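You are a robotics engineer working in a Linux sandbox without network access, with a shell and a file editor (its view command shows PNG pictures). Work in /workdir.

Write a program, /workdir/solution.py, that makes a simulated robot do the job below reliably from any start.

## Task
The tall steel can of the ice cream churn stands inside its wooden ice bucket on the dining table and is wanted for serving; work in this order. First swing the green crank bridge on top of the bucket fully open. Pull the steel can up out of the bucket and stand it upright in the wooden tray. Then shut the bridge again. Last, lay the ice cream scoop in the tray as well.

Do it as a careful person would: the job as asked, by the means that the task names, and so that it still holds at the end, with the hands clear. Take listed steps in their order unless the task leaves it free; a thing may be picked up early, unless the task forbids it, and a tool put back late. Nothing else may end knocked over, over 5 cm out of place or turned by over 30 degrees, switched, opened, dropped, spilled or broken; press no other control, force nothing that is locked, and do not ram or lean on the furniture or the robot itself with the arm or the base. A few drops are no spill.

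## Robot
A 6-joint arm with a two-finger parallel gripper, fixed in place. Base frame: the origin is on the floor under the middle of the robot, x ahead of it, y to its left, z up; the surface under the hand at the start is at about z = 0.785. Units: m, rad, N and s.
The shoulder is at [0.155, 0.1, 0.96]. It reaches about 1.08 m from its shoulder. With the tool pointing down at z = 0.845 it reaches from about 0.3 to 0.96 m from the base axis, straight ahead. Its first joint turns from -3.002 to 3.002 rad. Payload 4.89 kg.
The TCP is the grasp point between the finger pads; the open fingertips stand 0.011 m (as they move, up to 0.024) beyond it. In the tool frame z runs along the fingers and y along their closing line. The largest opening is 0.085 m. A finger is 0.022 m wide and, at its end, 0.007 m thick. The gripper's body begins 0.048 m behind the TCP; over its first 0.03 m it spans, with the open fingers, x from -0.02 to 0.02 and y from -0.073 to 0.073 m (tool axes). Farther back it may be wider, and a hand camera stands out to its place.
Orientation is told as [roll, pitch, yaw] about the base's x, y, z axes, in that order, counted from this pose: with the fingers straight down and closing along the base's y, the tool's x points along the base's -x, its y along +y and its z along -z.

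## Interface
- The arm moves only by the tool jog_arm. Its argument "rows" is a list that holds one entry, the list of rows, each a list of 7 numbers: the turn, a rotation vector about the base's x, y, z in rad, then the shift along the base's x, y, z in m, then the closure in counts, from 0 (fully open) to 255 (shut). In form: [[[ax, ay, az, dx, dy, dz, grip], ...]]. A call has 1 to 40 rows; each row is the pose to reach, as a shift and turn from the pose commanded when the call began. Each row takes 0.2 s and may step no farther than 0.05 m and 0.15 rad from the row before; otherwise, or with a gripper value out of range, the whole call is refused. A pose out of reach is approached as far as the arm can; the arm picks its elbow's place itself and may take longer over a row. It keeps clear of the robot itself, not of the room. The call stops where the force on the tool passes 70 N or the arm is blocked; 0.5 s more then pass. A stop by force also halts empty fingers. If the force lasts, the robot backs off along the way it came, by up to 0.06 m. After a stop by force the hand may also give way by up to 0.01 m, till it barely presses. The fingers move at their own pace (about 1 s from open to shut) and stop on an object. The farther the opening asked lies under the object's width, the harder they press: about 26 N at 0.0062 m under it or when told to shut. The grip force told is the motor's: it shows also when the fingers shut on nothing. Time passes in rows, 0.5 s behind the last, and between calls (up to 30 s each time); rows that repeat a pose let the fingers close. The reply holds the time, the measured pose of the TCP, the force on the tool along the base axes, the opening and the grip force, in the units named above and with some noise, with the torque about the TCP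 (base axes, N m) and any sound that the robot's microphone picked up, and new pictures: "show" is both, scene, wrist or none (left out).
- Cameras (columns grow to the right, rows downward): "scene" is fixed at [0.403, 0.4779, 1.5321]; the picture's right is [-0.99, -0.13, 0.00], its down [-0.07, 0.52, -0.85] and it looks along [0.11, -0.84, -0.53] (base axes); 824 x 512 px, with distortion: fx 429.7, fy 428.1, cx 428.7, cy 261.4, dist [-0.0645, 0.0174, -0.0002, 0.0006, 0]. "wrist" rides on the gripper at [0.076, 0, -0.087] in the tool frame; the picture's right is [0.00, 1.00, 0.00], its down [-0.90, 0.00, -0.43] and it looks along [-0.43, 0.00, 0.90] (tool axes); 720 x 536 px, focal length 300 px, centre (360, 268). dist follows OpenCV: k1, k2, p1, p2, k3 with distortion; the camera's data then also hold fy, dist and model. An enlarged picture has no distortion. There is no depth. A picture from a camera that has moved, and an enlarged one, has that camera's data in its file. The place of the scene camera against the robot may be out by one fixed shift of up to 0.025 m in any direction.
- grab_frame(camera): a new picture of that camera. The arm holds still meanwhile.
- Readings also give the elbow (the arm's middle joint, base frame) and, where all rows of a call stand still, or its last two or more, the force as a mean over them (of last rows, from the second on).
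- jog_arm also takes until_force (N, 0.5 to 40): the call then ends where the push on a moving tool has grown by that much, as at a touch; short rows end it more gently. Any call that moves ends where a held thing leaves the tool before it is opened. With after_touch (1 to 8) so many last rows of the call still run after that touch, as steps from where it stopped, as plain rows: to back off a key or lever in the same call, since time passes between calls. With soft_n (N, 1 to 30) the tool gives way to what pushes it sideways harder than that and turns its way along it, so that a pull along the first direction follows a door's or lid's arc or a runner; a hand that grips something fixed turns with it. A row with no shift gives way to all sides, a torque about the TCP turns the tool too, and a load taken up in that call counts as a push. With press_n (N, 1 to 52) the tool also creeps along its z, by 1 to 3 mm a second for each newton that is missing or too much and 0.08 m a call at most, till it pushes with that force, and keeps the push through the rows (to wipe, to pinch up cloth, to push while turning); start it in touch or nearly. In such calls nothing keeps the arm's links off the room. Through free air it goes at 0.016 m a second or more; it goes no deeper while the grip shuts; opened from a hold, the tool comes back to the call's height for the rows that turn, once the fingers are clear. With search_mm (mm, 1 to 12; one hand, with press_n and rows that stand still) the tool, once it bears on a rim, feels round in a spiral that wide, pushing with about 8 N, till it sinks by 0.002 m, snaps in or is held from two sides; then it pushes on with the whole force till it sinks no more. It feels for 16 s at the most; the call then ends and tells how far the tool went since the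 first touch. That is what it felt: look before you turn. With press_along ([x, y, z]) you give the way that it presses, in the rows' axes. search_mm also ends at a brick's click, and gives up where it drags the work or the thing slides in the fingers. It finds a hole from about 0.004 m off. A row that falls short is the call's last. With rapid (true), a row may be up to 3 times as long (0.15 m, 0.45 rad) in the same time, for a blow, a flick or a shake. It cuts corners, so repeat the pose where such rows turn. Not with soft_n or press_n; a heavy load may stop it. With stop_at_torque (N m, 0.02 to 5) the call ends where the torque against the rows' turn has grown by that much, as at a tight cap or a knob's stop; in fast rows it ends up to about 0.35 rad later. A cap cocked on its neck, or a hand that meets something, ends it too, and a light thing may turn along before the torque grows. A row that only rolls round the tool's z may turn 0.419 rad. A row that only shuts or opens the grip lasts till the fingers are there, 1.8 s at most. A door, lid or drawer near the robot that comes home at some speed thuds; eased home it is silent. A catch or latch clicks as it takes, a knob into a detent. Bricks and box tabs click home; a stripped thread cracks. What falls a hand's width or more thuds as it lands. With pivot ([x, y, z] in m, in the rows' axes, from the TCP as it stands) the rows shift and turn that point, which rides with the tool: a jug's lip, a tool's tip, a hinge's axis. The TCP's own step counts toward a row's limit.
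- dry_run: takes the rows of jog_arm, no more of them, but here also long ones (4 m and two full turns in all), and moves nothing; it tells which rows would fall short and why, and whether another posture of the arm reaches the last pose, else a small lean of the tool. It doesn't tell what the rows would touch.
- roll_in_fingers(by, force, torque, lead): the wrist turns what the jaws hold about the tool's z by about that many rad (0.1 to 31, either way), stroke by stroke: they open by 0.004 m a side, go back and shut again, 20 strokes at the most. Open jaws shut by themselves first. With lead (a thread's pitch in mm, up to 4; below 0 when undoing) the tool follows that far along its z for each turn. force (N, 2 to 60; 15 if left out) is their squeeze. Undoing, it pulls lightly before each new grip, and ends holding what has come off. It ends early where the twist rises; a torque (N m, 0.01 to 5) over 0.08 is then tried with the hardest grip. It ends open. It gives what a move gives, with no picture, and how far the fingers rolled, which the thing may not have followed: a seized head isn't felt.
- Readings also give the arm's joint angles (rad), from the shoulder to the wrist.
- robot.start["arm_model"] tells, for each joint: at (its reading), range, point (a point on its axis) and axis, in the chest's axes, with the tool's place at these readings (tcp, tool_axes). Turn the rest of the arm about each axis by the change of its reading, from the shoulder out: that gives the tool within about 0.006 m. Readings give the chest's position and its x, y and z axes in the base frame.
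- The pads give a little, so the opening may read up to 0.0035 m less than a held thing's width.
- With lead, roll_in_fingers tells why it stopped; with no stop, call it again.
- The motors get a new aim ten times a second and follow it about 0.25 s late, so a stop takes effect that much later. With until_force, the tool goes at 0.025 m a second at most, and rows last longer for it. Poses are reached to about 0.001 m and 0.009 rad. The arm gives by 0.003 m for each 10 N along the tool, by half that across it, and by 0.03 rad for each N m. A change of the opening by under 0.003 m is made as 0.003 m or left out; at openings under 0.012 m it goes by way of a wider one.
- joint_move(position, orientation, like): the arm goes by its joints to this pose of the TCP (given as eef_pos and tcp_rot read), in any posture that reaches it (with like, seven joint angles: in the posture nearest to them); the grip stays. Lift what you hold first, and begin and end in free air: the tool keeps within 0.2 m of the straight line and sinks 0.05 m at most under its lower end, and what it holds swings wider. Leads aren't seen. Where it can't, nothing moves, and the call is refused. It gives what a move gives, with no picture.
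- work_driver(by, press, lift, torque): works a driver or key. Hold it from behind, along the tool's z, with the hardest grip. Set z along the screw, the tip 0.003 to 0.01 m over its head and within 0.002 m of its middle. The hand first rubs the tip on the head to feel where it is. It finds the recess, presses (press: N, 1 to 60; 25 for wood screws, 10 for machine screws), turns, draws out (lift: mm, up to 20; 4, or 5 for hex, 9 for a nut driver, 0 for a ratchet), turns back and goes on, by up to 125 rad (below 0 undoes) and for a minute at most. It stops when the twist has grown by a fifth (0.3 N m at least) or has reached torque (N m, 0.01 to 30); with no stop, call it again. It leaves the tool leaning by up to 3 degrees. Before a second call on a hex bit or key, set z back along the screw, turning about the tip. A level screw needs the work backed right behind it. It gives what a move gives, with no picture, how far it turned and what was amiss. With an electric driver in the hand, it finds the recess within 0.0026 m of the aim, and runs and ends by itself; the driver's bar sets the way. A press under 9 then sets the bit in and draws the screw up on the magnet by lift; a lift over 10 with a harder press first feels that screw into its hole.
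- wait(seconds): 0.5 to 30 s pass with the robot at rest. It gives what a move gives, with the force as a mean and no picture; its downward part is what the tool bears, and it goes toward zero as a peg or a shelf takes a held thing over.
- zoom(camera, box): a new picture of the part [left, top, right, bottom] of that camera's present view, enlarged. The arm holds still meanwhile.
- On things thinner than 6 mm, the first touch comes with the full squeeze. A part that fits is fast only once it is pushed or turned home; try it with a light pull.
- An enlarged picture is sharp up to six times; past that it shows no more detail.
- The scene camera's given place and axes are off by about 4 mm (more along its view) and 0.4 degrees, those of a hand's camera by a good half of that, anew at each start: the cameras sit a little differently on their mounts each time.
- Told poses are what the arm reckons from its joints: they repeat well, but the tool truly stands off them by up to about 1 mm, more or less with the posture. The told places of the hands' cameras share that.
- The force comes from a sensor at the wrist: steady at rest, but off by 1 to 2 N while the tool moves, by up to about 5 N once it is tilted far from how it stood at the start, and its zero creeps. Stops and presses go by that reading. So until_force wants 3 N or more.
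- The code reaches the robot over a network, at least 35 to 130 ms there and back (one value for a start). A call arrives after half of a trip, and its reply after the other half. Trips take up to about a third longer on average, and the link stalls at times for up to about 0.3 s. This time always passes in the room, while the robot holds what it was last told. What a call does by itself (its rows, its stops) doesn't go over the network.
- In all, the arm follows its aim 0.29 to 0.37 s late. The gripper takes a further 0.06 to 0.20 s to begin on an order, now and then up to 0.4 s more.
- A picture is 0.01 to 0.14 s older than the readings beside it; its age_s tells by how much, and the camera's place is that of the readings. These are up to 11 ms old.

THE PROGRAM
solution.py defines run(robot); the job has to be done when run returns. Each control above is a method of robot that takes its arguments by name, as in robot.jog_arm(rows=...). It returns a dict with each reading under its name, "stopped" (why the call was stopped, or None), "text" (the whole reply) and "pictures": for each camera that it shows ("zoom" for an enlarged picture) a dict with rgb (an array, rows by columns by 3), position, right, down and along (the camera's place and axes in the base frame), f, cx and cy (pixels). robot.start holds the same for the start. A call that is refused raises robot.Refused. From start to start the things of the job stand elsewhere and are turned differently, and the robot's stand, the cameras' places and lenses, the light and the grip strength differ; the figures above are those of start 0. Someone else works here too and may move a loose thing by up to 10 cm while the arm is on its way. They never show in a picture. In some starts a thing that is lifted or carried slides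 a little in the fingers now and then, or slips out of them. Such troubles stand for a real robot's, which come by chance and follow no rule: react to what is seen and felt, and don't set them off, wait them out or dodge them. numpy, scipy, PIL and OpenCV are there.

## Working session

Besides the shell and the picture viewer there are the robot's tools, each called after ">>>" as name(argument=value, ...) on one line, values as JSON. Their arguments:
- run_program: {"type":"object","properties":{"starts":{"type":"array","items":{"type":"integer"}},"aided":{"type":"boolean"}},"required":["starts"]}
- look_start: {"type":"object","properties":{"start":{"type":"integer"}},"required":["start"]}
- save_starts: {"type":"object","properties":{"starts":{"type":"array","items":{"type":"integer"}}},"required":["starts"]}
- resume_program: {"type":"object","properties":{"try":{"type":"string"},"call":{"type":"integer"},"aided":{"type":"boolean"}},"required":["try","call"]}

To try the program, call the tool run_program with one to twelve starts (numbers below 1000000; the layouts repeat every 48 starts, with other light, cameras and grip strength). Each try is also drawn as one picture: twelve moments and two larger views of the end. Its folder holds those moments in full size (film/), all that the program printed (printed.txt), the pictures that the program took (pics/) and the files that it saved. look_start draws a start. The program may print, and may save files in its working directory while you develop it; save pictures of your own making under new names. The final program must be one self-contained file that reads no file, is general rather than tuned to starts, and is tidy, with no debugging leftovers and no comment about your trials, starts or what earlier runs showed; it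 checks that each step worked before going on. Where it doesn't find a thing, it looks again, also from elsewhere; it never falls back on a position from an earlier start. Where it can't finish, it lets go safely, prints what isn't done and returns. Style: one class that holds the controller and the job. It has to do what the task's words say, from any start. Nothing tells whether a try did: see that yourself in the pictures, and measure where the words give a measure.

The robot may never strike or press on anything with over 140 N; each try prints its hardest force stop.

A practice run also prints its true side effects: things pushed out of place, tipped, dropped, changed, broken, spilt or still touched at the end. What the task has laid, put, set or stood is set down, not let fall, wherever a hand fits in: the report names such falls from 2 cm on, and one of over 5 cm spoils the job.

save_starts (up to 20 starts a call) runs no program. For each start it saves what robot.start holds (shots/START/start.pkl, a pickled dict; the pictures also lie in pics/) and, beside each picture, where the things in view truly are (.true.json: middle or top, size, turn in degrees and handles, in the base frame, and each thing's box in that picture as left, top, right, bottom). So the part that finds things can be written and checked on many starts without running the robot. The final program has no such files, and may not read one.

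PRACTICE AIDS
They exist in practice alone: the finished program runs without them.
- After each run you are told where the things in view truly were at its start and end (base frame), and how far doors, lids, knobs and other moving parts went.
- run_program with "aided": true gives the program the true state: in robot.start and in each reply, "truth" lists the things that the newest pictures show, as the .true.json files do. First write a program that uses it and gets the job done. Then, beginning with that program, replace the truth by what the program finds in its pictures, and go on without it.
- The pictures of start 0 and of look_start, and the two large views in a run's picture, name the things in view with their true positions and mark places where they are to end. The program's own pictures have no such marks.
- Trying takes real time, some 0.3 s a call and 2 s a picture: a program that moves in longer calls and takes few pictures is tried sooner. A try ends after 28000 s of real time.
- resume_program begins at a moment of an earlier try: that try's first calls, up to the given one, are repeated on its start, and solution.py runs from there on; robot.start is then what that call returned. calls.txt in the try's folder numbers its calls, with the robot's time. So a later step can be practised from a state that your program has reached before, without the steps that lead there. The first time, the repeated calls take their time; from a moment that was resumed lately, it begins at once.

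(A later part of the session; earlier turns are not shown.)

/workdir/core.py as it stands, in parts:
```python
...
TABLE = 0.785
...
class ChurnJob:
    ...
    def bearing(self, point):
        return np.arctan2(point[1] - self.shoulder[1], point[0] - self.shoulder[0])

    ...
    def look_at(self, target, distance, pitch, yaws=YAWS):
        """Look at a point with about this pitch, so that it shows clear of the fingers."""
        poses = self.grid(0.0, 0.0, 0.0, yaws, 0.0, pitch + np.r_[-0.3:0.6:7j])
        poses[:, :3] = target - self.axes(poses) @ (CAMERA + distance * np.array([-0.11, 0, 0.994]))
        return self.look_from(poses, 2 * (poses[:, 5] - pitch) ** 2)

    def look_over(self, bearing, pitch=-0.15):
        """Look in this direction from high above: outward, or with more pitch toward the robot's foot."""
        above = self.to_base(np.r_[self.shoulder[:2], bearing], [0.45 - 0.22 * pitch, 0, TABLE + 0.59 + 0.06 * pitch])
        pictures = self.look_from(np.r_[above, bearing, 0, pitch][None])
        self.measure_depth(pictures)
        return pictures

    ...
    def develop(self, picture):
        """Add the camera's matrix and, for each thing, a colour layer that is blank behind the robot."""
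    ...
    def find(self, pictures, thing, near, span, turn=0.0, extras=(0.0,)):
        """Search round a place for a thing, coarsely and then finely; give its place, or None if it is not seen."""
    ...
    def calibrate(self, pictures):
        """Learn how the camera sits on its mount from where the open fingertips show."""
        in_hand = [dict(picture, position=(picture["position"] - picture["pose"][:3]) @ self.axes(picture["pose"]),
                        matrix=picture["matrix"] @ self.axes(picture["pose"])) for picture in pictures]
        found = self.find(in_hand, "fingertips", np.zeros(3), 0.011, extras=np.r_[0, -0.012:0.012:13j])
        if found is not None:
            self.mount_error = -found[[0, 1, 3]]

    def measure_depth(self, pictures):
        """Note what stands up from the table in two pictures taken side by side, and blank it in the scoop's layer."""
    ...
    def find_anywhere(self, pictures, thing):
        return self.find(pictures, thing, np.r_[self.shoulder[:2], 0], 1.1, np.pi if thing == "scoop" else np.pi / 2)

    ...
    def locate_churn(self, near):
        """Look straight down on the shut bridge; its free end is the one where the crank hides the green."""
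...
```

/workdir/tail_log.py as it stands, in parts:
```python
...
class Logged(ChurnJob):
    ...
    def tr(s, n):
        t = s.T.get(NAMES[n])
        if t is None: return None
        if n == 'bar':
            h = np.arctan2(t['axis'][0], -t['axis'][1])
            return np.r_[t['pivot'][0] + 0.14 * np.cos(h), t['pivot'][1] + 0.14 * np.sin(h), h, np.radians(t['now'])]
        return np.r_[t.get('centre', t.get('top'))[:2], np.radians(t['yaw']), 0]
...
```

```bash
cd /workdir && sed -n 330,620p core.py
```

```text
            return [[along, side * half, height, 0, side, 0] for side in (1, -1) for along, half in np.broadcast(alongs, halves)]

        def ends(alongs, acrosses, height=0.0):
            return [[along, across, height, side, 0, 0] for side, along in zip((1, -1), alongs) for across in acrosses]

        def arc(middle, radius, height, turns):
            normals = np.c_[np.cos(turns), np.sin(turns), 0 * turns]
            return np.c_[radius * normals + [middle, 0, height], normals]

        bar = np.r_[sides(np.r_[0.01:0.1:7j, 0.18:0.275:7j], BAR_WIDTH / 2), ends((0.286, -0.004), np.r_[-0.015:0.015:6j])]
        length, width = TRAY_HALF + 0.015
        tray = np.r_[sides(np.r_[-0.95:0.95:14j] * length, width), ends((length, -length), np.r_[-0.9:0.9:10j] * width)]
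        along = np.r_[-0.08:0.04:13j]
        scoop = np.r_[sides(along, np.interp(along, [-0.08, -0.04, 0.02], [0.011, 0.013, 0.0075]), HANDLE_RADIUS),
                      arc(0.011 - SCOOP_HALF, 0.01, HANDLE_RADIUS, np.r_[2.2:4.1:5j]),
                      arc(SCOOP_HALF - BOWL_RADIUS, BOWL_RADIUS, 2 * HANDLE_RADIUS, np.r_[-2.4:2.4:15j])]
        rim = arc(0, CAN_RADIUS - 0.0012, CAN_HEIGHT, np.r_[0:6.2:60j]) * [1, 1, 1, -1, -1, 1]
        pads = np.r_[np.array(sides(np.r_[-0.008:0.008:6j], FULL_OPENING / 2, 0.011)) * [1, 1, 1, 1, -1, 1],
                     ends([0.011], np.r_[0.044:0.048:4j, -0.044:-0.048:4j], 0.011)]
        return {"bar": dict(edges=bar, depth=0.012, steps=(0.015, 0.08, 0.08), least=0.27),
                "tray": dict(edges=tray + [0, 0, 0.02, 0, 0, 0], depth=0.04, steps=(0.02, 0.14, 0), least=0.5),
                "scoop": dict(edges=scoop, depth=0, steps=(0.006, 0.1, 0), least=0.4),
                "can": dict(edges=rim, depth=0, steps=(0.0025, 0, 0.005), least=0.6),
                "fingertips": dict(edges=pads, depth=0, steps=(0.0015, 0, 0.002), least=0.4)}

    def develop(self, picture):
        """Add the camera's matrix and, for each thing, a colour layer that is blank behind the robot."""
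        pose = self.measured_pose()
        position = picture["position"] + self.axes(pose) @ self.mount_error
        lens = np.array([[picture["f"], 0, picture["cx"] - 0.5], [0, picture["f"], picture["cy"] - 0.5], [0, 0, 1]])
        matrix = lens @ np.array([picture["right"], picture["down"], picture["along"]])
        rows, columns = picture["rgb"].shape[:2]
        rays = self.grid(np.r_[1.5:columns:4], np.r_[1.5:rows:4], 1) @ np.linalg.inv(matrix).T
        centres, radii = self.body(pose[None], self.hand(self.reading["gripper_width"])[:-2])[:2]
        centres = centres[0] - position
        grazing = (centres ** 2).sum(1) - (1.15 * radii) ** 2
        hidden = rays @ centres[grazing > 0].T > np.outer(np.linalg.norm(rays, axis=1), np.sqrt(grazing[grazing > 0]))
        blank = np.where(hidden.any(1), np.nan, 0).reshape(len(np.r_[1.5:columns:4]), -1).T
        blank = cv2.resize(blank.astype(np.float32), (columns, rows), interpolation=cv2.INTER_NEAREST)
        red, green, blue = np.moveaxis(cv2.GaussianBlur(picture["rgb"].astype(np.float32), (0, 0), 0.7), -1, 0) + 8
        steel = np.log(blue / red) / 0.5
        return dict(picture, position=position, pose=pose, lens=lens, matrix=matrix, blank=blank,
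                    fingertips=steel.clip(max=0), scoop=steel + blank, can=np.log(green + blue) / 0.9 + blank,
                    bar=np.clip(np.log(green / np.maximum(red, blue)) / 0.2, 0, 1) + blank,
                    tray=np.log(np.maximum(green - blue, 0) + 10) / 0.6 + blank)

    @staticmethod
    def sample(picture, layer, points):
        """A layer's values where the points appear; not a number where they are out of sight."""
        seen = (points - picture["position"]) @ picture["matrix"].T
        pixels = seen[..., 1::-1] / np.maximum(seen[..., 2:], 1e-6)
        return map_coordinates(picture[layer], np.moveaxis(pixels, -1, 0), order=1, cval=np.nan)

    def placed(self, thing, places, points):
        """A thing's points for each of its places. These end with the bar's angle, or with a rise off the ground."""
        if thing == "bar":
            return self.to_base(places[:, None], self.swung(points, places[:, 3:]))
        ground = {"fingertips": 0.0, "tray": TABLE}[thing] if thing in ("fingertips", "tray") else self.ground(places)
        return self.to_base(places[:, None], points) + (ground + places[:, 3])[:, None, None] * UP[:3]

    def match(self, pictures, thing, places, reach):
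        """How clearly, from -1 to 1, each point of the thing's outline shows as an edge, for each place."""
        edges, depth = self.shapes[thing]["edges"], self.shapes[thing]["depth"]
        points = self.placed(thing, places, edges[:, :3])
        ups, tangents = (self.placed(thing, places, edges[:, :3] + offset) - points
                         for offset in (UP[:3], np.cross(UP[:3], edges[:, 3:])))
        drops = []
        for picture in pictures:
            view = picture["position"] - points
            outward = np.cross(tangents, view) * np.sign((view * ups).sum(-1, keepdims=True))
            outward /= np.linalg.norm(outward, axis=-1, keepdims=True).clip(1e-9)
            outward *= np.maximum(reach, 2.2 * np.linalg.norm(view, axis=-1, keepdims=True) / picture["f"])
            rim = points + depth / 2 * ups * np.sign((outward * ups).sum(-1, keepdims=True))
            drops.append(self.sample(picture, thing, rim - outward) - self.sample(picture, thing, rim + outward))
        return np.tanh(1.5 * np.concatenate(drops, axis=1))

    def likely(self, pictures, thing, spots, count):
        """The spots, so many at most, where the thing's layer stands out most from its surroundings."""
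        edges = self.shapes[thing]["edges"]
        around = 1.6 * edges[:, 1].max() * np.array([[0, 0, 0], [1, 0, 0], [0, 1, 0], [-1, 0, 0], [0, -1, 0]])
        points = self.placed(thing, spots, around + [HINGE_OFFSET * (thing == "bar"), 0, edges[0, 2]])
        values = np.array([self.sample(picture, thing, points) for picture in pictures])
        return spots[np.argsort(-np.nansum(values[..., :1] - values[..., 1:], axis=(0, 2)))[:count]]

    def find(self, pictures, thing, near, span, turn=0.0, extras=(0.0,)):
        """Search round a place for a thing, coarsely and then finely; give its place, or None if it is not seen."""
        if not pictures:
            return None
        shape, near = self.shapes[thing], np.r_[near[:3], extras[0]]
        steps = np.array(shape["steps"])[[0, 0, 1, 2]] * [1, 1, turn > 0, len(extras) > 1]
        shifts, turns = (step * np.r_[-(extent // step):extent // step + 1] if step else 0
                         for extent, step in ((span, steps[0]), (turn, steps[2])))
        spots, attitudes = self.grid(near[0] + shifts, near[1] + shifts, 0, 0), self.grid(0, 0, near[2] + turns, extras)
        if turn > 1:
            spots = self.likely(pictures, thing, spots, 24000 // len(attitudes))
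        places = (spots[:, None] + attitudes).reshape(-1, 4)
        for shrink in 0.75 ** np.arange(12):
            scores = np.concatenate([np.nansum(self.match(pictures, thing, part, steps[0] * shrink) - 0.25, axis=1)
                                     for part in np.array_split(places, len(places) // 2000 + 1)])
            scores -= np.tanh(np.abs(places - near) / steps.clip(1e-9)) @ [0.5, 0.5, 2 * (turn < 1), 2 * (thing == "bar")]
            best = places[np.argsort(-scores)[:24]]
            places = np.r_[best, np.repeat(best, 12, axis=0) + self.random.normal(size=(12 * len(best), 4)) * steps * shrink / 2]
        drops = self.match(pictures, thing, best[:1], steps[0] / 3)
        seen = drops[np.isfinite(drops)]
        self.quality = (len(seen) / len(shape["edges"]), seen.mean() if len(seen) else 0, best[0])
        return best[0] if len(seen) > 0.25 * len(shape["edges"]) and seen.mean() > shape["least"] else None

    def calibrate(self, pictures):
        """Learn how the camera sits on its mount from where the open fingertips show."""
        in_hand = [dict(picture, position=(picture["position"] - picture["pose"][:3]) @ self.axes(picture["pose"]),
                        matrix=picture["matrix"] @ self.axes(picture["pose"])) for picture in pictures]
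        found = self.find(in_hand, "fingertips", np.zeros(3), 0.011, extras=np.r_[0, -0.012:0.012:13j])
        if found is not None:
            self.mount_error = -found[[0, 1, 3]]

    def measure_depth(self, pictures):
        """Note what stands up from the table in two pictures taken side by side, and blank it in the scoop's layer."""
        if len(pictures) < 2:
            return
        left, right = pictures
        base = right["position"] - left["position"]
        across = base / np.linalg.norm(base)
        down = np.cross(left["along"], across)
        matrix = left["lens"] @ np.array([across, down, np.cross(across, down)])

        def level(picture, layer):
            return cv2.warpPerspective(picture[layer], matrix @ np.linalg.inv(picture["matrix"]), picture[layer].shape[1::-1])

        matcher = cv2.StereoSGBM_create(0, 112, 5, P1=300, P2=2400, uniquenessRatio=10, disp12MaxDiff=1,
                                        speckleWindowSize=150, speckleRange=2)
        shifts = matcher.compute(*(np.pad(level(picture, "rgb"), ((0, 0), (112, 0), (0, 0))) for picture in (left, right)))
        shifts = shifts[:, 112:] / 16
        rows, columns = np.indices(shifts.shape)
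        partners = np.round(columns - shifts.clip(0)).astype(int).clip(0)
        sound = (shifts > 5) & (partners > 8) & np.isfinite(level(left, "blank") + level(right, "blank")[rows, partners])
        depths = left["f"] * np.linalg.norm(base) / shifts.clip(1)
        points = left["position"] + np.dstack([columns, rows, np.ones_like(rows)]) @ np.linalg.inv(matrix).T * depths[..., None]
        on_table = sound & (np.abs(points[..., 2] - TABLE - 0.01) < 0.035)
        left["scoop"][cv2.GaussianBlur(on_table.astype(np.float32), (0, 0), 8) < 0.45] = np.nan
        sound &= points[..., 2] > TRAY_TOP + 0.02
        cells = np.unique(np.floor(points[sound] / CELL) @ [1e6, 1e3, 1], return_inverse=True)[1]
        means = np.stack([np.bincount(cells, column) for column in points[sound].T], -1) / np.bincount(cells)[:, None]
        means = means[np.bincount(cells, (depths[sound] / left["f"]) ** 2) > 0.3 * CELL ** 2]
        arm = self.body(left["pose"][None], self.hand(FULL_OPENING))[0][0]
        self.cloud = np.r_[self.cloud, means[cKDTree(arm).query(means)[0] > 0.12]]
        self.sift_obstacles()

    def sift_obstacles(self):
        """Keep the points that are neither specks nor parts of the churn or the tray, whose shapes are known."""
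        if self.churn is not None:
            self.cloud = self.cloud[np.linalg.norm(self.to_place(self.churn, self.cloud), axis=1) > 0.18]
        if self.tray is not None:
            self.cloud = self.cloud[self.inside_tray(self.cloud) < -0.03]
        self.obstacles = cKDTree(self.cloud[cKDTree(self.cloud).query(self.cloud, [5])[0][:, 0] < 2 * CELL])

    # ------------------------------------------------------------------ finding the things

    def find_anywhere(self, pictures, thing):
        return self.find(pictures, thing, np.r_[self.shoulder[:2], 0], 1.1, np.pi if thing == "scoop" else np.pi / 2)

    def survey(self):
        """Find the churn, the tray and the scoop, looking round as far as it takes."""
        first = self.develop(self.robot.start["pictures"]["wrist"])
        bar = self.find_anywhere([first], "bar")
        ahead = self.bearing(self.pose if bar is None else bar)
        self.calibrate([first] + self.look_over(ahead, pitch=0.5))
        views = self.look_over(ahead)[:1]
        for turn in (0.5, -0.4, 0.25, 0.9, -0.8):
            views += self.look_over(ahead + turn)[:1]
            bar = self.find_anywhere(views, "bar")
            if self.churn is None and (bar is None or not self.locate_churn(bar)):
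                continue
            self.tray = self.find_anywhere(views, "tray")
            self.scoop = self.find_anywhere(views, "scoop")
            if self.tray is not None and self.scoop is not None:
                break
        if self.tray is None:
            raise RuntimeError(f"the {'churn' if self.churn is None else 'tray'} was not found")
        self.sift_obstacles()

    def locate_churn(self, near):
        """Look straight down on the shut bridge; its free end is the one where the crank hides the green."""
        for distance, pitch in ((0.36, 0.1), (0.42, 0.0), (0.32, 0.2)):
            pictures = self.look_at(np.r_[near[:2], HINGE_Z], distance, pitch)
            bar = self.find(pictures, "bar", near, 0.15, np.pi / 2)
            if bar is None:
                continue
            places = bar[:3] + [[0, 0, 0], [0, 0, np.pi]]
            crank = self.to_base(places[:, None], self.grid(np.r_[0.035:0.085:8j], 0, HINGE_Z + 0.052))
            green = np.mean([self.sample(picture, "bar", crank) for picture in pictures], axis=(0, 2))
            if np.ptp(green) > 0.3:
                self.churn = places[green.argmin()]
                self.measure_depth(pictures)
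                return True
        return False

    def locate_bridge(self):
        """Look at the bridge aslant for the churn's place and the bridge's angle."""
        for turns, distance in (((0.6, 0.9), 0.4), ((0.45, 1.2), 0.45), ((0.75, 1.5), 0.35)):
            middle = self.to_base(self.churn, self.swung(np.array([HINGE_OFFSET, 0, 0]), self.angle))
            pictures = self.look_at(middle, distance, 0.5 + 0.3 * np.sin(self.angle),
                                    self.churn[2] + np.outer(turns, (1, -1)).ravel())
            bar = self.find(pictures, "bar", self.churn, 0.1, 0.3, np.r_[self.angle, 0:OPEN:20j])
            if bar is not None:
                self.angle = 0.0 if bar[3] < 0.07 else OPEN if bar[3] > OPEN - 0.07 else bar[3]
                turn = 0.3 if self.angle < np.pi / 4 else 0.0
                settled = self.find(pictures, "bar", np.r_[bar[:2], self.churn[2]], 0.03, turn, [self.angle])
                self.churn = (bar if settled is None else settled)[:3]
                return
        raise RuntimeError("the bridge was not found")

    def locate_can(self, near):
        for distance, pitch in ((0.28, 0.1), (0.36, 0.4), (0.46, 0.1)):
            pictures = self.look_at(np.r_[near[:2], TABLE + FLOOR + CAN_HEIGHT], distance, pitch)
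            self.can = self.find(pictures, "can", near, 0.4 * distance, extras=CAN_RISES)
            if self.can is not None:
                return
        raise RuntimeError("the can was not found standing upright")

    def locate_scoop(self, near):
        """Look for the scoop where it should be, and then all over the table."""
        for turn, pitch in ((None, 0.1), (None, 0.45), (0, 0.1), (0.6, -0.2)):
            if turn is not None:
                bearings = self.bearing(self.churn) + turn + np.array([-0.3, 0.1])
                views = [view for bearing in bearings for view in self.look_over(bearing)[:1]]
                near = self.find_anywhere(views, "scoop")
            if near is not None:
                pictures = self.look_at(np.r_[near[:2], TABLE], 0.42, pitch)
                self.measure_depth(pictures)
                self.scoop = self.find(pictures, "scoop", near, 0.16, np.pi)
                if self.scoop is not None:
                    return
        raise RuntimeError("the scoop was not found")

    def locate_tray(self):
        for distance, pitch in ((0.45, 0.1), (0.55, -0.2), (0.55, 0.4)):
            pictures = self.look_at(np.r_[self.tray[:2], TABLE], distance, pitch)
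            found = self.find(pictures, "tray", self.tray, 0.2, np.pi / 2)
            if found is not None:
                self.tray = found
                return
        raise RuntimeError("the tray was not found")

    # ------------------------------------------------------------------ the bridge

    def bar_pose(self, angle, upper):
        """The grip on the bar's free end, for the lower or the upper part of its swing."""
        slant, over = (np.radians(115), 0.0) if upper else (np.radians(50), 0.003)
        point = self.to_base(self.churn, self.swung(np.array([BAR_LENGTH, 0, over]), angle))
        return np.r_[point, self.churn[2], 0, slant - angle]

    def clear_of_bar(self, pose):
        """The pose from which the fingers slide onto the bar."""
        back = np.array([0.105, 0, 0.04]) if self.angle > np.pi / 4 else np.array([0.065, 0, 0.045])
        return pose + np.r_[self.to_base(np.array([0, 0, self.churn[2]]), back), 0, 0, 0]

    def swing_bridge(self, opening):
        """Take the bar's end and lead it round the hinge to its stop; tell whether it stayed in the fingers."""
        upper = self.angle > REGRIP - 0.05 if opening else self.angle > REGRIP + 0.05
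        if not self.travel(self.clear_of_bar(self.bar_pose(self.angle, upper)), BAR_OPENING):
            return False
        seen = self.find([self.picture()], "bar", self.churn, 0.03, extras=[self.angle])
        if not self.agrees(seen, self.churn, 0.015):
            return False
        self.churn = seen[:3]
        self.move(self.clear_of_bar(self.bar_pose(self.angle, upper)))
        led = self.feel(self.bar_pose(self.angle, upper))
        strokes = [(False, REGRIP), (True, OPEN + 0.015)] if opening else [(True, REGRIP), (False, 0.04)]
        for part, goal in strokes[int(upper == opening):]:
            if led and part != upper:
                self.set_fingers(BAR_OPENING)
                led = self.move(self.bar_pose(self.angle, part))
            led = led and self.lead_bar(goal, part)
        if led and not opening:
            led = not self.feel(self.bar_pose(-0.05, False), force=9)
            self.angle = 0.0
        self.angle = min(self.angle, OPEN)
        self.set_fingers(BAR_OPENING)
        self.move(self.clear_of_bar(self.pose), step=0.015)
        return led

    def lead_bar(self, goal, upper):
        self.set_fingers(0.0)
        if not self.holds(BAR_HELD):
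            return False
        angles = np.linspace(self.angle, goal, int(abs(goal - self.angle) / 0.05) + 2)[1:]
        arrived = self.move([self.bar_pose(angle, upper) for angle in angles])
        along = self.to_place(self.churn, self.pose)[0] + HINGE_OFFSET
        self.angle = goal if arrived else np.arctan2(self.pose[2] - HINGE_Z, along)
        return arrived and self.holds(BAR_HELD)
```

```bash
cd /workdir && sed -n 620,880p core.py
```

```text
    def open_bridge(self):
        for _ in range(TRIES):
            led = self.swing_bridge(opening=True)
            self.locate_bridge()
            if led and self.angle == OPEN:
                return
        raise RuntimeError("the bridge did not open fully")

    def shut_bridge(self):
        led = False
        for _ in range(TRIES):
            self.locate_bridge()
            if led and self.angle == 0:
                return
            led = self.swing_bridge(opening=False)
        raise RuntimeError("the bridge did not shut")

    # ------------------------------------------------------------------ the can

    def can_poses(self, places, ground, side, pitch):
        """Pinches of the can's wall, on the left or right of each place's heading."""
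        offset = [0.008 * np.sin(pitch), side * CAN_RADIUS, ground + CAN_HEIGHT - 0.005 * np.sin(pitch)]
        return np.c_[self.to_base(places, np.array(offset)), places[:, 2], np.tile([0, pitch], (len(places), 1))]

    def can_spots(self):
        """Spots for the can in the tray, each with a cost for standing near a wall, on the scoop or in its way."""
        room = TRAY_HALF - CAN_RADIUS - 0.016
        spots = self.to_base(self.tray, self.grid(np.linspace(-1, 1, 7) * room[0], np.linspace(-1, 1, 4) * room[1], 0))
        costs = 0.05 * np.exp(-(self.inside_tray(spots) - CAN_RADIUS - 0.016) / 0.01)
        if self.scoop is not None:
            costs += self.dread(self.from_can(self.scoop_spine(self.scoop), spots[:, None]) - BOWL_RADIUS)
            costs += self.plan_scoop(spots)[0]
        return spots, costs

    def plan_can_place(self, spots, costs, side, start):
        """The cost and the pose of the best way to stand the can in the tray, held as in the start pose."""
        places = np.c_[np.repeat(spots[:, :2], len(YAWS), axis=0), np.tile(YAWS, len(spots))]
        poses = self.can_poses(places, TABLE + FLOOR, side, start[5])
        total = np.repeat(costs, len(YAWS)) + 0.01 * self.twist(poses, start)
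        total += sum(self.risk(poses + rise * UP, self.hand(CAN_OPENING), self.angle, None) for rise in (0, 0.08))
        return total.min(), poses[total.argmin()]

    def plan_can(self):
        """The side, pitch and yaw of the pinch that serves best both for taking the can and for setting it down."""
        spots, costs = self.can_spots()
        plans = []
        for side, pitch in itertools.product((1, -1), np.radians([0, 15, 30, 40])):
            poses = self.can_poses(self.grid(*self.can[:2], YAWS), self.ground(self.can), side, pitch)
            taking = sum(self.risk(poses + rise * UP, self.hand(CAN_OPENING), self.angle, None) for rise in (0, 0.23))
            for index in np.argsort(taking)[:3]:
                cost = taking[index] + self.plan_can_place(spots, costs, side, poses[index])[0] + 0.2 * pitch ** 2
                plans.append((cost, side, pitch, YAWS[index]))
        return min(plans)[1:]

    def take_can(self, side, pitch, yaw):
        """Pinch the can's wall and draw it up clear of the bucket; tell whether it is in the fingers."""
        def pinch():
            return self.can_poses(np.array([[*self.can[:2], yaw]]), self.ground(self.can), side, pitch)[0]

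        def look():
            return self.find([self.picture()], "can", self.can, 0.03, extras=CAN_RISES)

        seen = look() if self.travel(pinch() + 0.08 * UP, CAN_OPENING) else None
        if not self.agrees(seen, self.can, 0.012):
            return False
        self.can = seen
        self.move(pinch() + 0.06 * UP)
        if self.feel(pinch()) and self.agrees(look(), self.can, 0.008):
            self.set_fingers(0.0, self.sideways(-0.002 * side))
        if not self.holds(CAN_HELD):
            self.shunned.append(pinch())
            self.set_fingers(CAN_OPENING)
            self.move(self.pose + 0.08 * UP, step=0.015)
            return False
        self.take_up(self.grid(*self.can[:2], self.ground(self.can) + np.r_[0.02:0.146:4j]), CAN_RADIUS + 0.005)
        centring = np.r_[self.churn[:2] - self.can[:2], 0, 0, 0, 0]
        centring *= np.linalg.norm(centring) < BUCKET_RADIUS
        self.can = None
        self.move(self.pose + [0.015 * UP, 0.06 * UP + centring, 0.23 * UP + centring], step=0.015)
        return True

    def serve_can(self):
        near = self.churn if self.can is None else self.can
        for _ in range(TRIES):
            self.locate_tray()
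            self.locate_can(near)
            if self.inside_tray(self.can) > CAN_RADIUS - 0.008:
                return
            side, pitch, yaw = self.plan_can()
            near = self.can
            if self.take_can(side, pitch, yaw):
                self.carry(lambda: self.plan_can_place(*self.can_spots(), side, self.taken_at)[1], CAN_HELD)
                near = self.can = self.release(CAN_OPENING, self.sideways(0.002 * side))
        raise RuntimeError("the can could not be stood in the tray")

    # ------------------------------------------------------------------ the scoop

    def scoop_poses(self, places, ground, grips):
        """Grips [turn, roll, pitch, along] across the scoop's handle, with the fingers just over the ground."""
        turn, roll, pitch, along = grips.T
        points = self.to_base(places, np.c_[along, 0 * along, 0 * along + ground + HANDLE_RADIUS])
        poses = np.c_[points, places[..., 2] + turn, roll, pitch]
        room = HANDLE_RADIUS - 0.0015 - 0.011 * np.abs(np.sin(pitch)) - (SCOOP_OPENING / 2 + 0.005) * np.abs(np.sin(roll))
        poses[:, :3] -= (0.023 - room / np.cos(pitch))[:, None] * self.axes(poses)[..., 2]
        return poses

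    def scoop_spine(self, places):
        """Points along a scoop that lies at each of these places."""
        return self.to_base(places[..., None, :], self.grid(np.r_[-0.075:0.07:5j], 0, TABLE + HANDLE_RADIUS))

    def scoop_in_tray(self, places):
        """How far a scoop at each of these places lies inside the tray's walls."""
        ends = self.to_base(places[..., None, :], np.array([[SCOOP_HALF - BOWL_RADIUS, 0, 0], [0.008 - SCOOP_HALF, 0, 0]]))
        return (self.inside_tray(ends) - [BOWL_RADIUS, 0.01]).min(-1)

    def plan_scoop_place(self, cans, grip):
        """For each spot of the can, the cost and the pose of the best way to lay the scoop beside it."""
        spots = self.grid(np.linspace(-0.12, 0.12, 11), np.linspace(-0.08, 0.08, 9), YAWS)
        places = np.c_[self.to_base(self.tray, spots)[:, :2], spots[:, 2] + self.tray[2]]
        places = places[self.scoop_in_tray(places) > 0.012]
        grips = grip + self.grid(0, [0, -0.2, 0.2], 0, 0)
        grips = grips[np.abs(grips[:, 1]) < 0.25]
        places, grips = np.repeat(places, len(grips), axis=0), np.tile(grips, (len(places), 1))
        poses = self.scoop_poses(places, TABLE + FLOOR, grips)
        balls = self.hand(SCOOP_OPENING)
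        costs = self.risk(poses, balls, 0.0, None) + self.risk(poses + 0.08 * UP, balls, 0.0, None)
        costs += poses[:, 4] ** 2 + 0.2 * np.exp(-self.scoop_in_tray(places) / 0.01)
        costs += 0.005 * self.twist(poses, self.scoop_poses(self.scoop, TABLE, grip[None])[0])
        fit = np.argsort(costs)[:400]
        poses, costs = poses[fit], costs[fit]
        points, radii = self.body(poses, balls)[:2]
        points = np.concatenate([points, self.scoop_spine(places[fit])], axis=1)
        gaps = self.from_can(points, cans[:, None, None]) - np.r_[radii, np.full(5, BOWL_RADIUS)]
        total = costs + self.dread(gaps)
        return total.min(1), poses[total.argmin(1)]

    def plan_scoop(self, cans):
        """For each spot of the can, the cost of moving the scoop and the grip that does it best."""
        chosen, costs = [], []
        for turn, pitch in itertools.product((0, np.pi), np.radians([0, -15, 15, -30, 30, 40])):
            grips = self.grid(turn, np.radians([0, -7, 7, -14, 14]), pitch, SCOOP_GRIP + np.r_[-0.024:0.012:4j])
            grips[:, 3] -= 0.05 * np.abs(grips[:, 1])
            poses = self.scoop_poses(self.scoop, self.ground(self.scoop), grips)
            taking = self.risk(poses, self.hand(SCOOP_OPENING), 0.0, None)
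            taking += (grips - [turn, 0, 0, SCOOP_GRIP]) ** 2 @ [0, 3, 0.2, 200]
            if not costs or taking.min() < np.min(costs, axis=0).max():
                chosen.append(grips[taking.argmin()])
                costs.append(taking.min() + self.plan_scoop_place(cans, chosen[-1])[0])
        return np.min(costs, axis=0), np.array(chosen)[np.argmin(costs, axis=0)]

    def hover(self, pose, rise):
        """A pose over this one, drawn toward the robot as far as the arm's reach asks."""
        toward = np.r_[self.shoulder[:2] - pose[:2], 0, 0, 0, 0]
        poses = pose + rise * UP + np.outer(np.linspace(0, 0.05, 11), toward)
        return poses[np.argmax(self.posture(poses)[1] > 0.006)]

    def take_scoop(self, grip):
        """Grip the scoop by its handle and lift it; tell whether it is in the fingers."""
        def pose():
            return self.scoop_poses(self.scoop, self.ground(self.scoop), grip[None])[0]

        def look():
            return self.find([self.picture()], "scoop", self.scoop, 0.03, 0.3)

        seen = look() if self.travel(self.hover(pose(), 0.12), SCOOP_OPENING) else None
        if not self.agrees(seen, self.scoop, 0.015):
            return False
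        self.scoop = seen
        self.move(pose() + 0.05 * UP)
        self.feel(pose())
        if self.pose[2] < pose()[2] + 0.004 and self.agrees(look(), self.scoop, 0.01):
            self.set_fingers(0.0)
        if not self.holds(SCOOP_HELD):
            self.shunned.append(pose())
            self.set_fingers(SCOOP_OPENING)
            self.move(self.hover(self.pose, 0.1), step=0.015)
            return False
        self.take_up(self.scoop_spine(self.scoop), BOWL_RADIUS)
        self.move(self.hover(self.pose, 0.1), step=0.015)
        return True

    def serve_scoop(self):
        near = self.scoop
        for _ in range(TRIES):
            self.serve_can()
            self.locate_scoop(near)
            if self.scoop_in_tray(self.scoop) > -0.008:
                return
            grip, near = self.plan_scoop(self.can[None])[1][0], self.scoop
            if self.take_scoop(grip):
                self.carry(lambda: self.plan_scoop_place(self.can[None], grip)[1][0], SCOOP_HELD)
                near = self.release(SCOOP_OPENING)
        raise RuntimeError("the scoop could not be laid in the tray")

    # ------------------------------------------------------------------ carrying

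    def take_up(self, centres, radius):
        """Count balls round these points of the base frame as the hand's load from now on."""
        self.load = np.c_[(centres - self.pose[:3]) @ self.axes(self.pose), np.full(len(centres), radius)]
        self.taken_at = self.pose

    def carry(self, plan, widths):
        """Bring the load to the pose that the plan gives and lower it until the tray bears it; else put it back."""
        for _ in range(3):
            pose = plan()
            if self.holds(widths) and self.travel(self.hover(pose, 0.08), 0.0, step=0.02):
                if self.lower(pose):
                    return
                self.shunned.append(pose)
                self.move(self.hover(pose, 0.08), step=0.015)
                break
        if self.holds(widths):
            self.put_back()
        else:
            self.shunned.append(self.taken_at)

    def lower(self, pose):
        """Bring the load down to a touch; tell whether that came at about the height of the pose."""
        self.move(pose + 0.05 * UP, step=0.015)
        self.feel(pose - 0.014 * UP, force=6)
        return self.pose[2] < pose[2] + 0.022

    def put_back(self):
        """Lower the load where it was taken, or else where it is."""
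        if self.travel(self.hover(self.taken_at, 0.08), 0.0, step=0.02):
            self.lower(self.taken_at)
        else:
            self.feel(np.r_[self.pose[:2], TABLE, self.pose[3:]], force=6)

    def release(self, opening, shift=0):
        """Open the fingers and rise from the load; tell where it was left."""
        left = self.pose[:3] + self.axes(self.pose) @ self.load[:, :3].mean(0)
        self.load = self.load[:0]
        self.set_fingers(opening, shift)
        self.move([self.pose + 0.04 * UP, self.hover(self.pose, 0.09)], step=0.012)
        return left

    def let_go(self):
        if len(self.load):
            self.put_back()
            self.release(self.reading["gripper_width"] + 0.016)

    def run(self):
        steps = [("open the bridge", self.open_bridge), ("stand the can in the tray", self.serve_can),
                 ("shut the bridge", self.shut_bridge), ("lay the scoop in the tray", self.serve_scoop)]
        try:
            self.survey()
            while steps:
                steps[0][1]()
                steps.pop(0)
                self.shunned = []
            print("The job is done.")
        except (RuntimeError, self.robot.Refused) as trouble:
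            print(f"Stopped because {trouble}. Not done: {', '.join(name for name, _ in steps)}.")
            self.let_go()


def run(robot):
    ChurnJob(robot).run()
```

```bash
cd /workdir && cat tail_log.py ed.py ev.py logs.py t21.py mont.py all.sh; cat fake.py; ls runs; df -h /workdir | tail -1
```

```text
import pickle, sys
np.set_printoptions(precision=3, suppress=True, linewidth=200)
NAMES = dict(bar='churn bridge', can='churn can', tray='wooden tray', scoop='ice cream scoop')


def callers(n=3, skip=2):
    f, out = sys._getframe(skip), []
    while f and len(out) < n:
        if f.f_code.co_name not in ('look_from', 'look', 'find_anywhere', '<listcomp>', 'travel', 'move', 'picture'): out.append(f.f_code.co_name)
        f = f.f_back
    return out


class Logged(ChurnJob):
    def __init__(s, robot):
        super().__init__(robot); s.T = {}; s.log = []; s.seen = {}; s.keep(robot.start); s.lines = []
    def say(s, *a, loud=False):
        line = '%5.0f ' % s.reading['time_s'] + ' '.join(map(str, a)); s.lines.append(line)
        open('trace.txt', 'w').write('\n'.join(s.lines) + '\n')
        if loud: print(line)
    def keep(s, r):
        for t in r.get('truth', []):
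            if t['name'] != 'wooden tray' or 'top' in t: s.T[t['name']] = t
    def tr(s, n):
        t = s.T.get(NAMES[n])
        if t is None: return None
        if n == 'bar':
            h = np.arctan2(t['axis'][0], -t['axis'][1])
            return np.r_[t['pivot'][0] + 0.14 * np.cos(h), t['pivot'][1] + 0.14 * np.sin(h), h, np.radians(t['now'])]
        return np.r_[t.get('centre', t.get('top'))[:2], np.radians(t['yaw']), 0]
    def picture(s):
        p = super().picture(); s.keep(s.reading); who = callers()
        s.log.append(dict(who=who, pos=s.reading['pictures']['wrist']['position'], pose=s.pose, opening=s.opening, width=s.reading['gripper_width'], load=s.load, T=dict(s.T), time=s.reading['time_s'],
                          churn=s.churn, angle=s.angle, can=s.can, tray=s.tray, scoop=s.scoop, mount=s.mount_error,
                          reading={k: v for k, v in s.reading.items() if k not in ('pictures', 'truth')}))
        pickle.dump(s.log, open('log.pkl', 'wb'))
        for n in NAMES:
            v = s.tr(n)
            if v is not None:
                if n in s.seen and np.hypot(*(v - s.seen[n])[:2]) > 0.004:
                    s.say('moved', n, (v - s.seen[n])[:3], who[:2], 'tilt', s.T[NAMES[n]].get('tilt'), loud=not len(s.load) and not s.just_released)
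                s.seen[n] = v
        s.just_released = False
        return p
    just_released = False
    def release(s, *a):
        s.say('release width', s.reading['gripper_width'], 'z', s.pose[2], s.reading['contact_force']); s.just_released = True
        return super().release(*a)
    def find(s, pictures, thing, *a, **k):
        if not pictures: s.say('no pictures', callers(2), loud=True); return None
        got = super().find(pictures, thing, *a, **k); vis, q, best = s.quality
        true = s.tr(thing) if thing in NAMES else None
        who = callers(2); text = ''; bad = got is None
        if true is not None:
            period = np.pi if thing == 'tray' or who[0] in ('survey', 'locate_churn') and thing == 'bar' else 2 * np.pi
            d = s.to_place(true, best) * 1000; a = np.degrees((best[2] - true[2] + period / 2) % period - period / 2) * (thing != 'can')
            text = 'err %.1f %.1f %.1f extra %.3f' % (*d, a, best[3] - true[3]); bad |= np.hypot(*d) > (12 if who[0] == 'survey' else 6) or abs(a) > 4
        s.say('find', thing, who, 'NONE' if got is None else best, text, 'vis %.2f q %.2f' % (vis, q), loud=bad)
        return got
    def sift_obstacles(s):
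        super().sift_obstacles(); np.save('cloud.npy', s.obstacles.data)
    def route(s, goal, opening):
        r = super().route(goal, opening)
        if r is None: s.say('no route', callers(2), goal)
        else: s.say('route', s.pose, r[0], r[2], r[4])
        return r
    def travel(s, goal, *a, **k):
        ok = super().travel(goal, *a, **k)
        if not ok: s.say('no travel', callers(2), goal, loud=True)
        return ok
    def holds(s, a):
        ok = super().holds(a); s.say('holds', ok, callers(1), s.reading['gripper_width'], s.reading['grasp_force'], s.reading['contact_force'], loud=not ok)
        return ok
    def move(s, poses, *a, **k):
        ok = super().move(poses, *a, **k)
        if not ok:
            who = callers(); err = s.pose[:3] - np.atleast_2d(poses)[-1][:3]
            usual = who[0] == 'feel' and k['until_force'] in (6, 9) and abs(err[2] - 0.014) < 0.008
            s.say('stop', who, 'err', err, s.reading['contact_force'], s.reading['gripper_width'], (s.reading['stopped'] or str([v for k, v in s.reading.items() if 'reach' in k]))[:150], loud=not usual)
        return ok


def run(robot):
    j = Logged(robot); j.run(); print('time', j.reading['time_s'], 'mount', j.mount_error * 1000)
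s=open('core.py').read()
def rep(a,b):
    global s
    assert s.count(a)>=1,a
    s=s.replace(a,b)
def section(start,end,new):
    global s
    a=s.index(start); b=s.index(end,a); s=s[:a]+new+s[b:]
def save(): open('core.py','w').write(s)
"""offline checks of the vision on logged pictures"""
import sys,time,pickle,warnings
from logs import *
import core,importlib
from core import *
class R:
    def __init__(s,st): s.start=pickle.load(open(f'shots/{st%48}/start.pkl','rb'))
def job(st): return ChurnJob(R(st))
def at(j,l):
    j.pose=l['pose']; j.reading=l.get('reading') or dict(gripper_width=l['width'],eef_pos=l['pose'][:3],tcp_rot=Rotation.from_euler('ZXY',l['pose'][3:]).as_euler('xyz')); j.load=l['load']; j.churn=tr(l,'churn bridge'); j.tray=tr(l,'wooden tray')
    j.angle=np.radians(l['T']['churn bridge']['now'])
    return j.develop(l['pic'])
def wrap(a,p=2*np.pi): return (a+p/2)%p-p/2
def err(got,true,p=2*np.pi):
    d=ChurnJob.to_place(true,got)*1000
    return '%5.1f %5.1f %5.1f'%(*d,np.degrees(wrap(got[2]-true[2],p)))
def draw(j,p,thing,place,col=(255,255,0),im=None,k=1):
    if im is None: im=cv2.resize(p['rgb'][...,::-1],None,fx=k,fy=k,interpolation=cv2.INTER_CUBIC); im=(255*(im/255.)**0.7).astype(np.uint8)
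    e=j.shapes[thing]['edges']; d=j.shapes[thing]['depth']
    for dz in {-d/2,d/2}:
        P=j.placed(thing,np.r_[place,0][None,:4],e[:,:3]+[0,0,dz])[0]
        for q in dev.proj(p,P): cv2.circle(im,tuple(int(x) for x in (q*k-0.5)*16),16,col,-1,cv2.LINE_AA,4)
    return im
def crop(im,c,h):
    im=np.pad(im,((h,h),(h,h),(0,0))); x,y=np.clip(c,0,np.array(im.shape[1::-1])-2*h).astype(int); return im[y:y+2*h,x:x+2*h]
import pickle,glob,json,numpy as np,dev,os
np.set_printoptions(precision=3,suppress=True,linewidth=200)
def entries(run,want=None):
    L=pickle.load(open(f'{run}/log.pkl','rb'))
    fs=sorted(glob.glob(f'{run}/pics/*_wrist.json'))[1:]
    for l,f in zip(L,fs):
        l['file']=f[:-5]
        if want and not want(l): continue
        l['pic']=dev.load(f[:-5]); assert np.abs(l['pic']['position']-l['pos']).max()<1e-3,(f,l['pos'])
        yield l
def tr(l,n):
    t=l['T'].get(n)
    if t is None: return None
    if n=='churn bridge':
        h=np.arctan2(t['axis'][0],-t['axis'][1]); return np.r_[t['pivot'][0]+0.14*np.cos(h),t['pivot'][1]+0.14*np.sin(h),h]
    return np.r_[t.get('centre',t.get('top'))[:2],np.radians(t['yaw'])]
from ev import *
ims=[]
for run,st in (('019_start41',41),('019_start11',11)):
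    j=job(st); E=list(entries('runs/'+run,lambda l:l['who'][:2]==['look_over','survey']))
    for a,b in list(zip(E[::2],E[1::2]))[1:3]:
        j.mount_error=b['mount']; b['T']=a['T']=E[-1]['T']; p=at(j,a); q=at(j,b); j.measure_depth([p,q])
        ims.append(np.c_['1',p['rgb'][...,::-1],cv2.cvtColor((np.nan_to_num((p['scoop']+3)/3.5,nan=0).clip(0,1)*255).astype(np.uint8),cv2.COLOR_GRAY2BGR)])
cv2.imwrite('m1.png',cv2.resize(np.concatenate(ims),None,fx=0.9,fy=0.9,interpolation=cv2.INTER_AREA))
import sys,cv2,numpy as np
out=sys.argv[1]; n=int(sys.argv[2]); w=int(sys.argv[3]); fs=sys.argv[4:]
ims=[]
for f in fs:
    im=cv2.imread(f); im=cv2.resize(im,(w,int(im.shape[0]*w/im.shape[1])),interpolation=cv2.INTER_AREA)
    cv2.putText(im,f[-32:],(3,12),0,0.4,(0,255,255),1); ims.append(im)
H=max(i.shape[0] for i in ims)
ims=[np.pad(i,((0,H-i.shape[0]),(0,0),(0,0))) for i in ims]
while len(ims)%n: ims.append(ims[0]*0)
cv2.imwrite(out,np.vstack([np.hstack(ims[i:i+n]) for i in range(0,len(ims),n)]))
export OMP_NUM_THREADS=1 OPENBLAS_NUM_THREADS=1
python $1 $(seq 0 2 47) > o1.txt 2>&1 &
python $1 $(seq 1 2 47) > o2.txt 2>&1
wait
cat o1.txt o2.txt | sort -n
"""kinematic fake robot: checks plans against the true obstacles"""
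import sys,time,pickle,numpy as np, inspect
import dev,kin,core
from core import *
np.set_printoptions(precision=3,suppress=True,linewidth=200)
class Fake:
    class Refused(Exception): pass
    def __init__(s,st): s.start=pickle.load(open(f'shots/{st}/start.pkl','rb'))
def true_obst(P):
    seg,cyl=kin.seg,kin.cyl
    return {'jug':cyl(P,np.array([0.04,0.32]),0.062,0.96),'glass':cyl(P,np.array([0.52,0.38]),0.04,0.88),'pine':cyl(P,np.array([0.53,-0.5]),0.06,1.05),
       'chair':np.min([seg(P,np.array([v,-0.055,z]),np.array([v,-0.42,z])) for v,z in ((-0.385,1.18),(-0.36,1.12),(-0.33,1.05),(-0.3,0.98))],0)-0.025}
G=ChurnJob.grid(np.r_[-0.5:0.7:0.008],np.r_[-0.65:0.5:0.008],np.r_[0.85:1.25:0.008]); d=np.min(list(true_obst(G).values()),0); G=G[(d<0.001)&(d>-0.004)]
G=G[np.unique(np.floor(G/0.015)@[1e6,1e3,1],return_index=True)[1]]
class J(ChurnJob):
    def setup(s,st,dsc=(0,0,0),dcan=(0,0),dtray=(0,0,0)):
        s.st=st; T=dev.truth(st); s.o,s.M=dev.frame(st)
        s.T=dict(churn=np.r_[s.o[:2],np.arctan2(s.M[1,1],s.M[1,0])],tray=np.r_[T['wooden tray']['top'][:2],np.radians(T['wooden tray']['yaw'])]+dtray,
            scoop=np.r_[T['ice cream scoop']['centre'][:2],np.radians(T['ice cream scoop']['yaw'])]+dsc,can=np.r_[s.o[:2]+dcan,0])
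        s.worst={}; s.rows=0; s.notes=[]; s.path=[]
    def move(s,poses,opening=None,step=0.03,settle=2,**o):
        if opening is not None: s.opening=opening
        path=[s.pose]
        for p in map(s.unwound,np.atleast_2d(poses)):
            n=int(max(np.linalg.norm((p-path[-1])[:3]),np.abs((p-path[-1])[3:]).sum()/4)/0.01)+1
            s.rows+=n*0.01/step
            path+=list(np.linspace(path[-1],p,n+1)[1:])
        path=np.array(path); s.pose=path[-1]; s.path.append(path)
        st=[];f=sys._getframe(1)
        while f and len(st)<6: st.append(f.f_code.co_name); f=f.f_back
        who='/'.join(x for x in st[:4] if x not in('look_from','run','one'))
        q,spare,links=s.posture(path); balls=np.r_[s.hand(max(s.opening,0.01)),s.load]
        pts=np.concatenate([s.shoulder+np.linspace(a,b,2*c,axis=1) for a,b,_,c in links]+[path[:,None,:3]+balls[:,:3]@s.axes(path).transpose(0,2,1)],1)
        rad=np.concatenate([np.full(2*c,r) for _,_,r,c in links]+[balls[:,3]])
        def note(k,v):
            if v<s.worst.get(k,(9,))[0]: s.worst[k]=(v,who)
        for k,d in true_obst((pts-s.o)@s.M.T).items(): note(k,(d-rad).min())
        note('reach',spare.min()); note('joint',np.minimum(q-s.limits[:,0],s.limits[:,1]-q)[:,[0,1,3,4,5]].min())
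        g=s.gaps(path,balls,s.angle,s.can if st[0]=='travel' or 'scoop' in ''.join(st) else None)
        note('camera',g[:,-10].min()); note('column',g[:,-9].min()); note('spin',1-np.abs(np.diff(q,axis=0)).max()*4)
        if 'bridge' not in ''.join(st[:2])+'' and 'lead_bar' not in st or st[0]=='travel':
            if len(s.path)>1: note('arm',g[:,:35].min())
            if st[0]=='travel': note('hand',g[:,35:-10].min())
            else: note('hand2',g[:,35:45].min())
        s.reading=dict(s.reading,eef_pos=s.pose[:3])
        return not (o.get('until_force') in (9,6))
    def route(s,*a):
        r=super().route(*a)
        if r is None: s.notes.append('nr:'+'/'.join(f.function for f in inspect.stack()[3:6] if f.function!='look_from'))
        return r
    def travel(s,*a,**k):
        ok=super().travel(*a,**k)
        if not ok: s.notes.append('NOWAY '+'/'.join(f.function for f in inspect.stack()[1:4]))
        return ok
    def holds(s,a): return s.opening==0
    def tray_in_place(s): return True
    def release(s,opening,shift=0):
        left=s.pose[:3]+s.axes(s.pose)@s.load[:,:3].mean(0); s.pose=s.pose+0.014*UP
        if opening==CAN_OPENING: s.T['can']=left; s.notes.append('can@%s pitch %.0f'%((s.M@(left-s.o))[:2],np.degrees(s.pose[5])))
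        else:
            s.T['scoop']=np.r_[left[:2],s.pose[3]+s.scoop[2]-s.taken_at[3]]
            s.notes.append('scoop@%s %.0f flip %d rp %s pickroll %.0f along %.3f'%((s.M@(left-s.o))[:2],np.degrees(s.T['scoop'][2]-s.churn[2]+np.pi/2)%360,np.cos(s.scoop[2]-s.taken_at[3])<0,np.degrees(s.pose[4:]).round(),np.degrees(s.taken_at[4]),s.to_place(s.scoop,s.taken_at)[0]))
        return super().release(opening,shift)
    def measure_depth(s,p): s.cloud=s.o+G@s.M; s.obstacles=cKDTree(s.cloud)
    def sift_obstacles(s): pass
    def picture(s): return None
    def develop(s,p): return None
    def calibrate(s,p): pass
    def sample(s,p,layer,pts): return np.array([[0.],[1.]])
    def find(s,p,thing,*a,**k): return np.r_[s.T['churn'],s.angle] if thing=='bar' else np.r_[s.T[thing],0]
    def let_go(s):
        import traceback; s.notes.append('FAILED '+'/'.join(f.name for f in traceback.extract_tb(sys.exc_info()[2])))
def one(st,**kw):
    t=time.time(); r=Fake(st); j=J(r); r.job=j; j.setup(st,**kw)
    import io,contextlib
    with contextlib.redirect_stdout(io.StringIO()) as f: j.run()
    lim=dict(reach=0.002,joint=0.05,hand2=0.008,camera=0.005)
    print(st,'%.0fs rows %d'%(time.time()-t,j.rows),'; '.join(j.notes),'|',' '.join('%s=%.3f(%s)'%(k,*v) for k,v in j.worst.items() if v[0]<lim.get(k,0.016)),flush=True)
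    return j
if __name__=='__main__':
    for st in map(int,sys.argv[1:]): one(st)
002_start1
005_start0
007_start0
008_start0
008_start1
008_start3
009_start44
010_start11
010_start36
011_start11
011_start36
012_start36
013_start0
014_start35
014_start36
014_start40
014_start5
015_start36
016_start36
017_start14
017_start35
017_start36
017_start40
018_start40
019_start11
019_start12
019_start14
019_start24
019_start31
019_start35
019_start39
019_start41
/dev/vda        252G  2.3G   79G   3% /
```

```bash
cd /workdir && cp core.py core_v4.py && python - <<'E'
t=open('tail_log.py').read()
t=t[:t.index('def run(robot):')]
t+='''
def run(robot):
    s = Logged(robot)
    first = s.develop(robot.start["pictures"]["wrist"])
    bar = s.find_anywhere([first], "bar")
    ahead = s.bearing(s.pose if bar is None else bar)
    s.calibrate([first] + s.look_over(ahead, pitch=0.5))
    views = s.look_over(ahead)[:1]
    for turn in (0.5, -0.4, 0.25, 0.9):
        views += s.look_over(ahead + turn)[:1]
        if s.churn is None:
            bar = s.find_anywhere(views, "bar")
            if bar is not None: s.locate_churn(bar)
            s.tray = s.find_anywhere(views, "tray")
    near = s.tr('scoop')
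    pictures = s.look_at(np.r_[near[:2], TABLE], 0.42, 0.1)
    s.measure_depth(pictures)
    s.find(pictures, "scoop", near, 0.16, np.pi)
    print('time', s.reading['time_s'])
'''
open('tail_survey.py','w').write(t)
E
cat core.py tail_survey.py > solution.py
```

```text
(no output)
```

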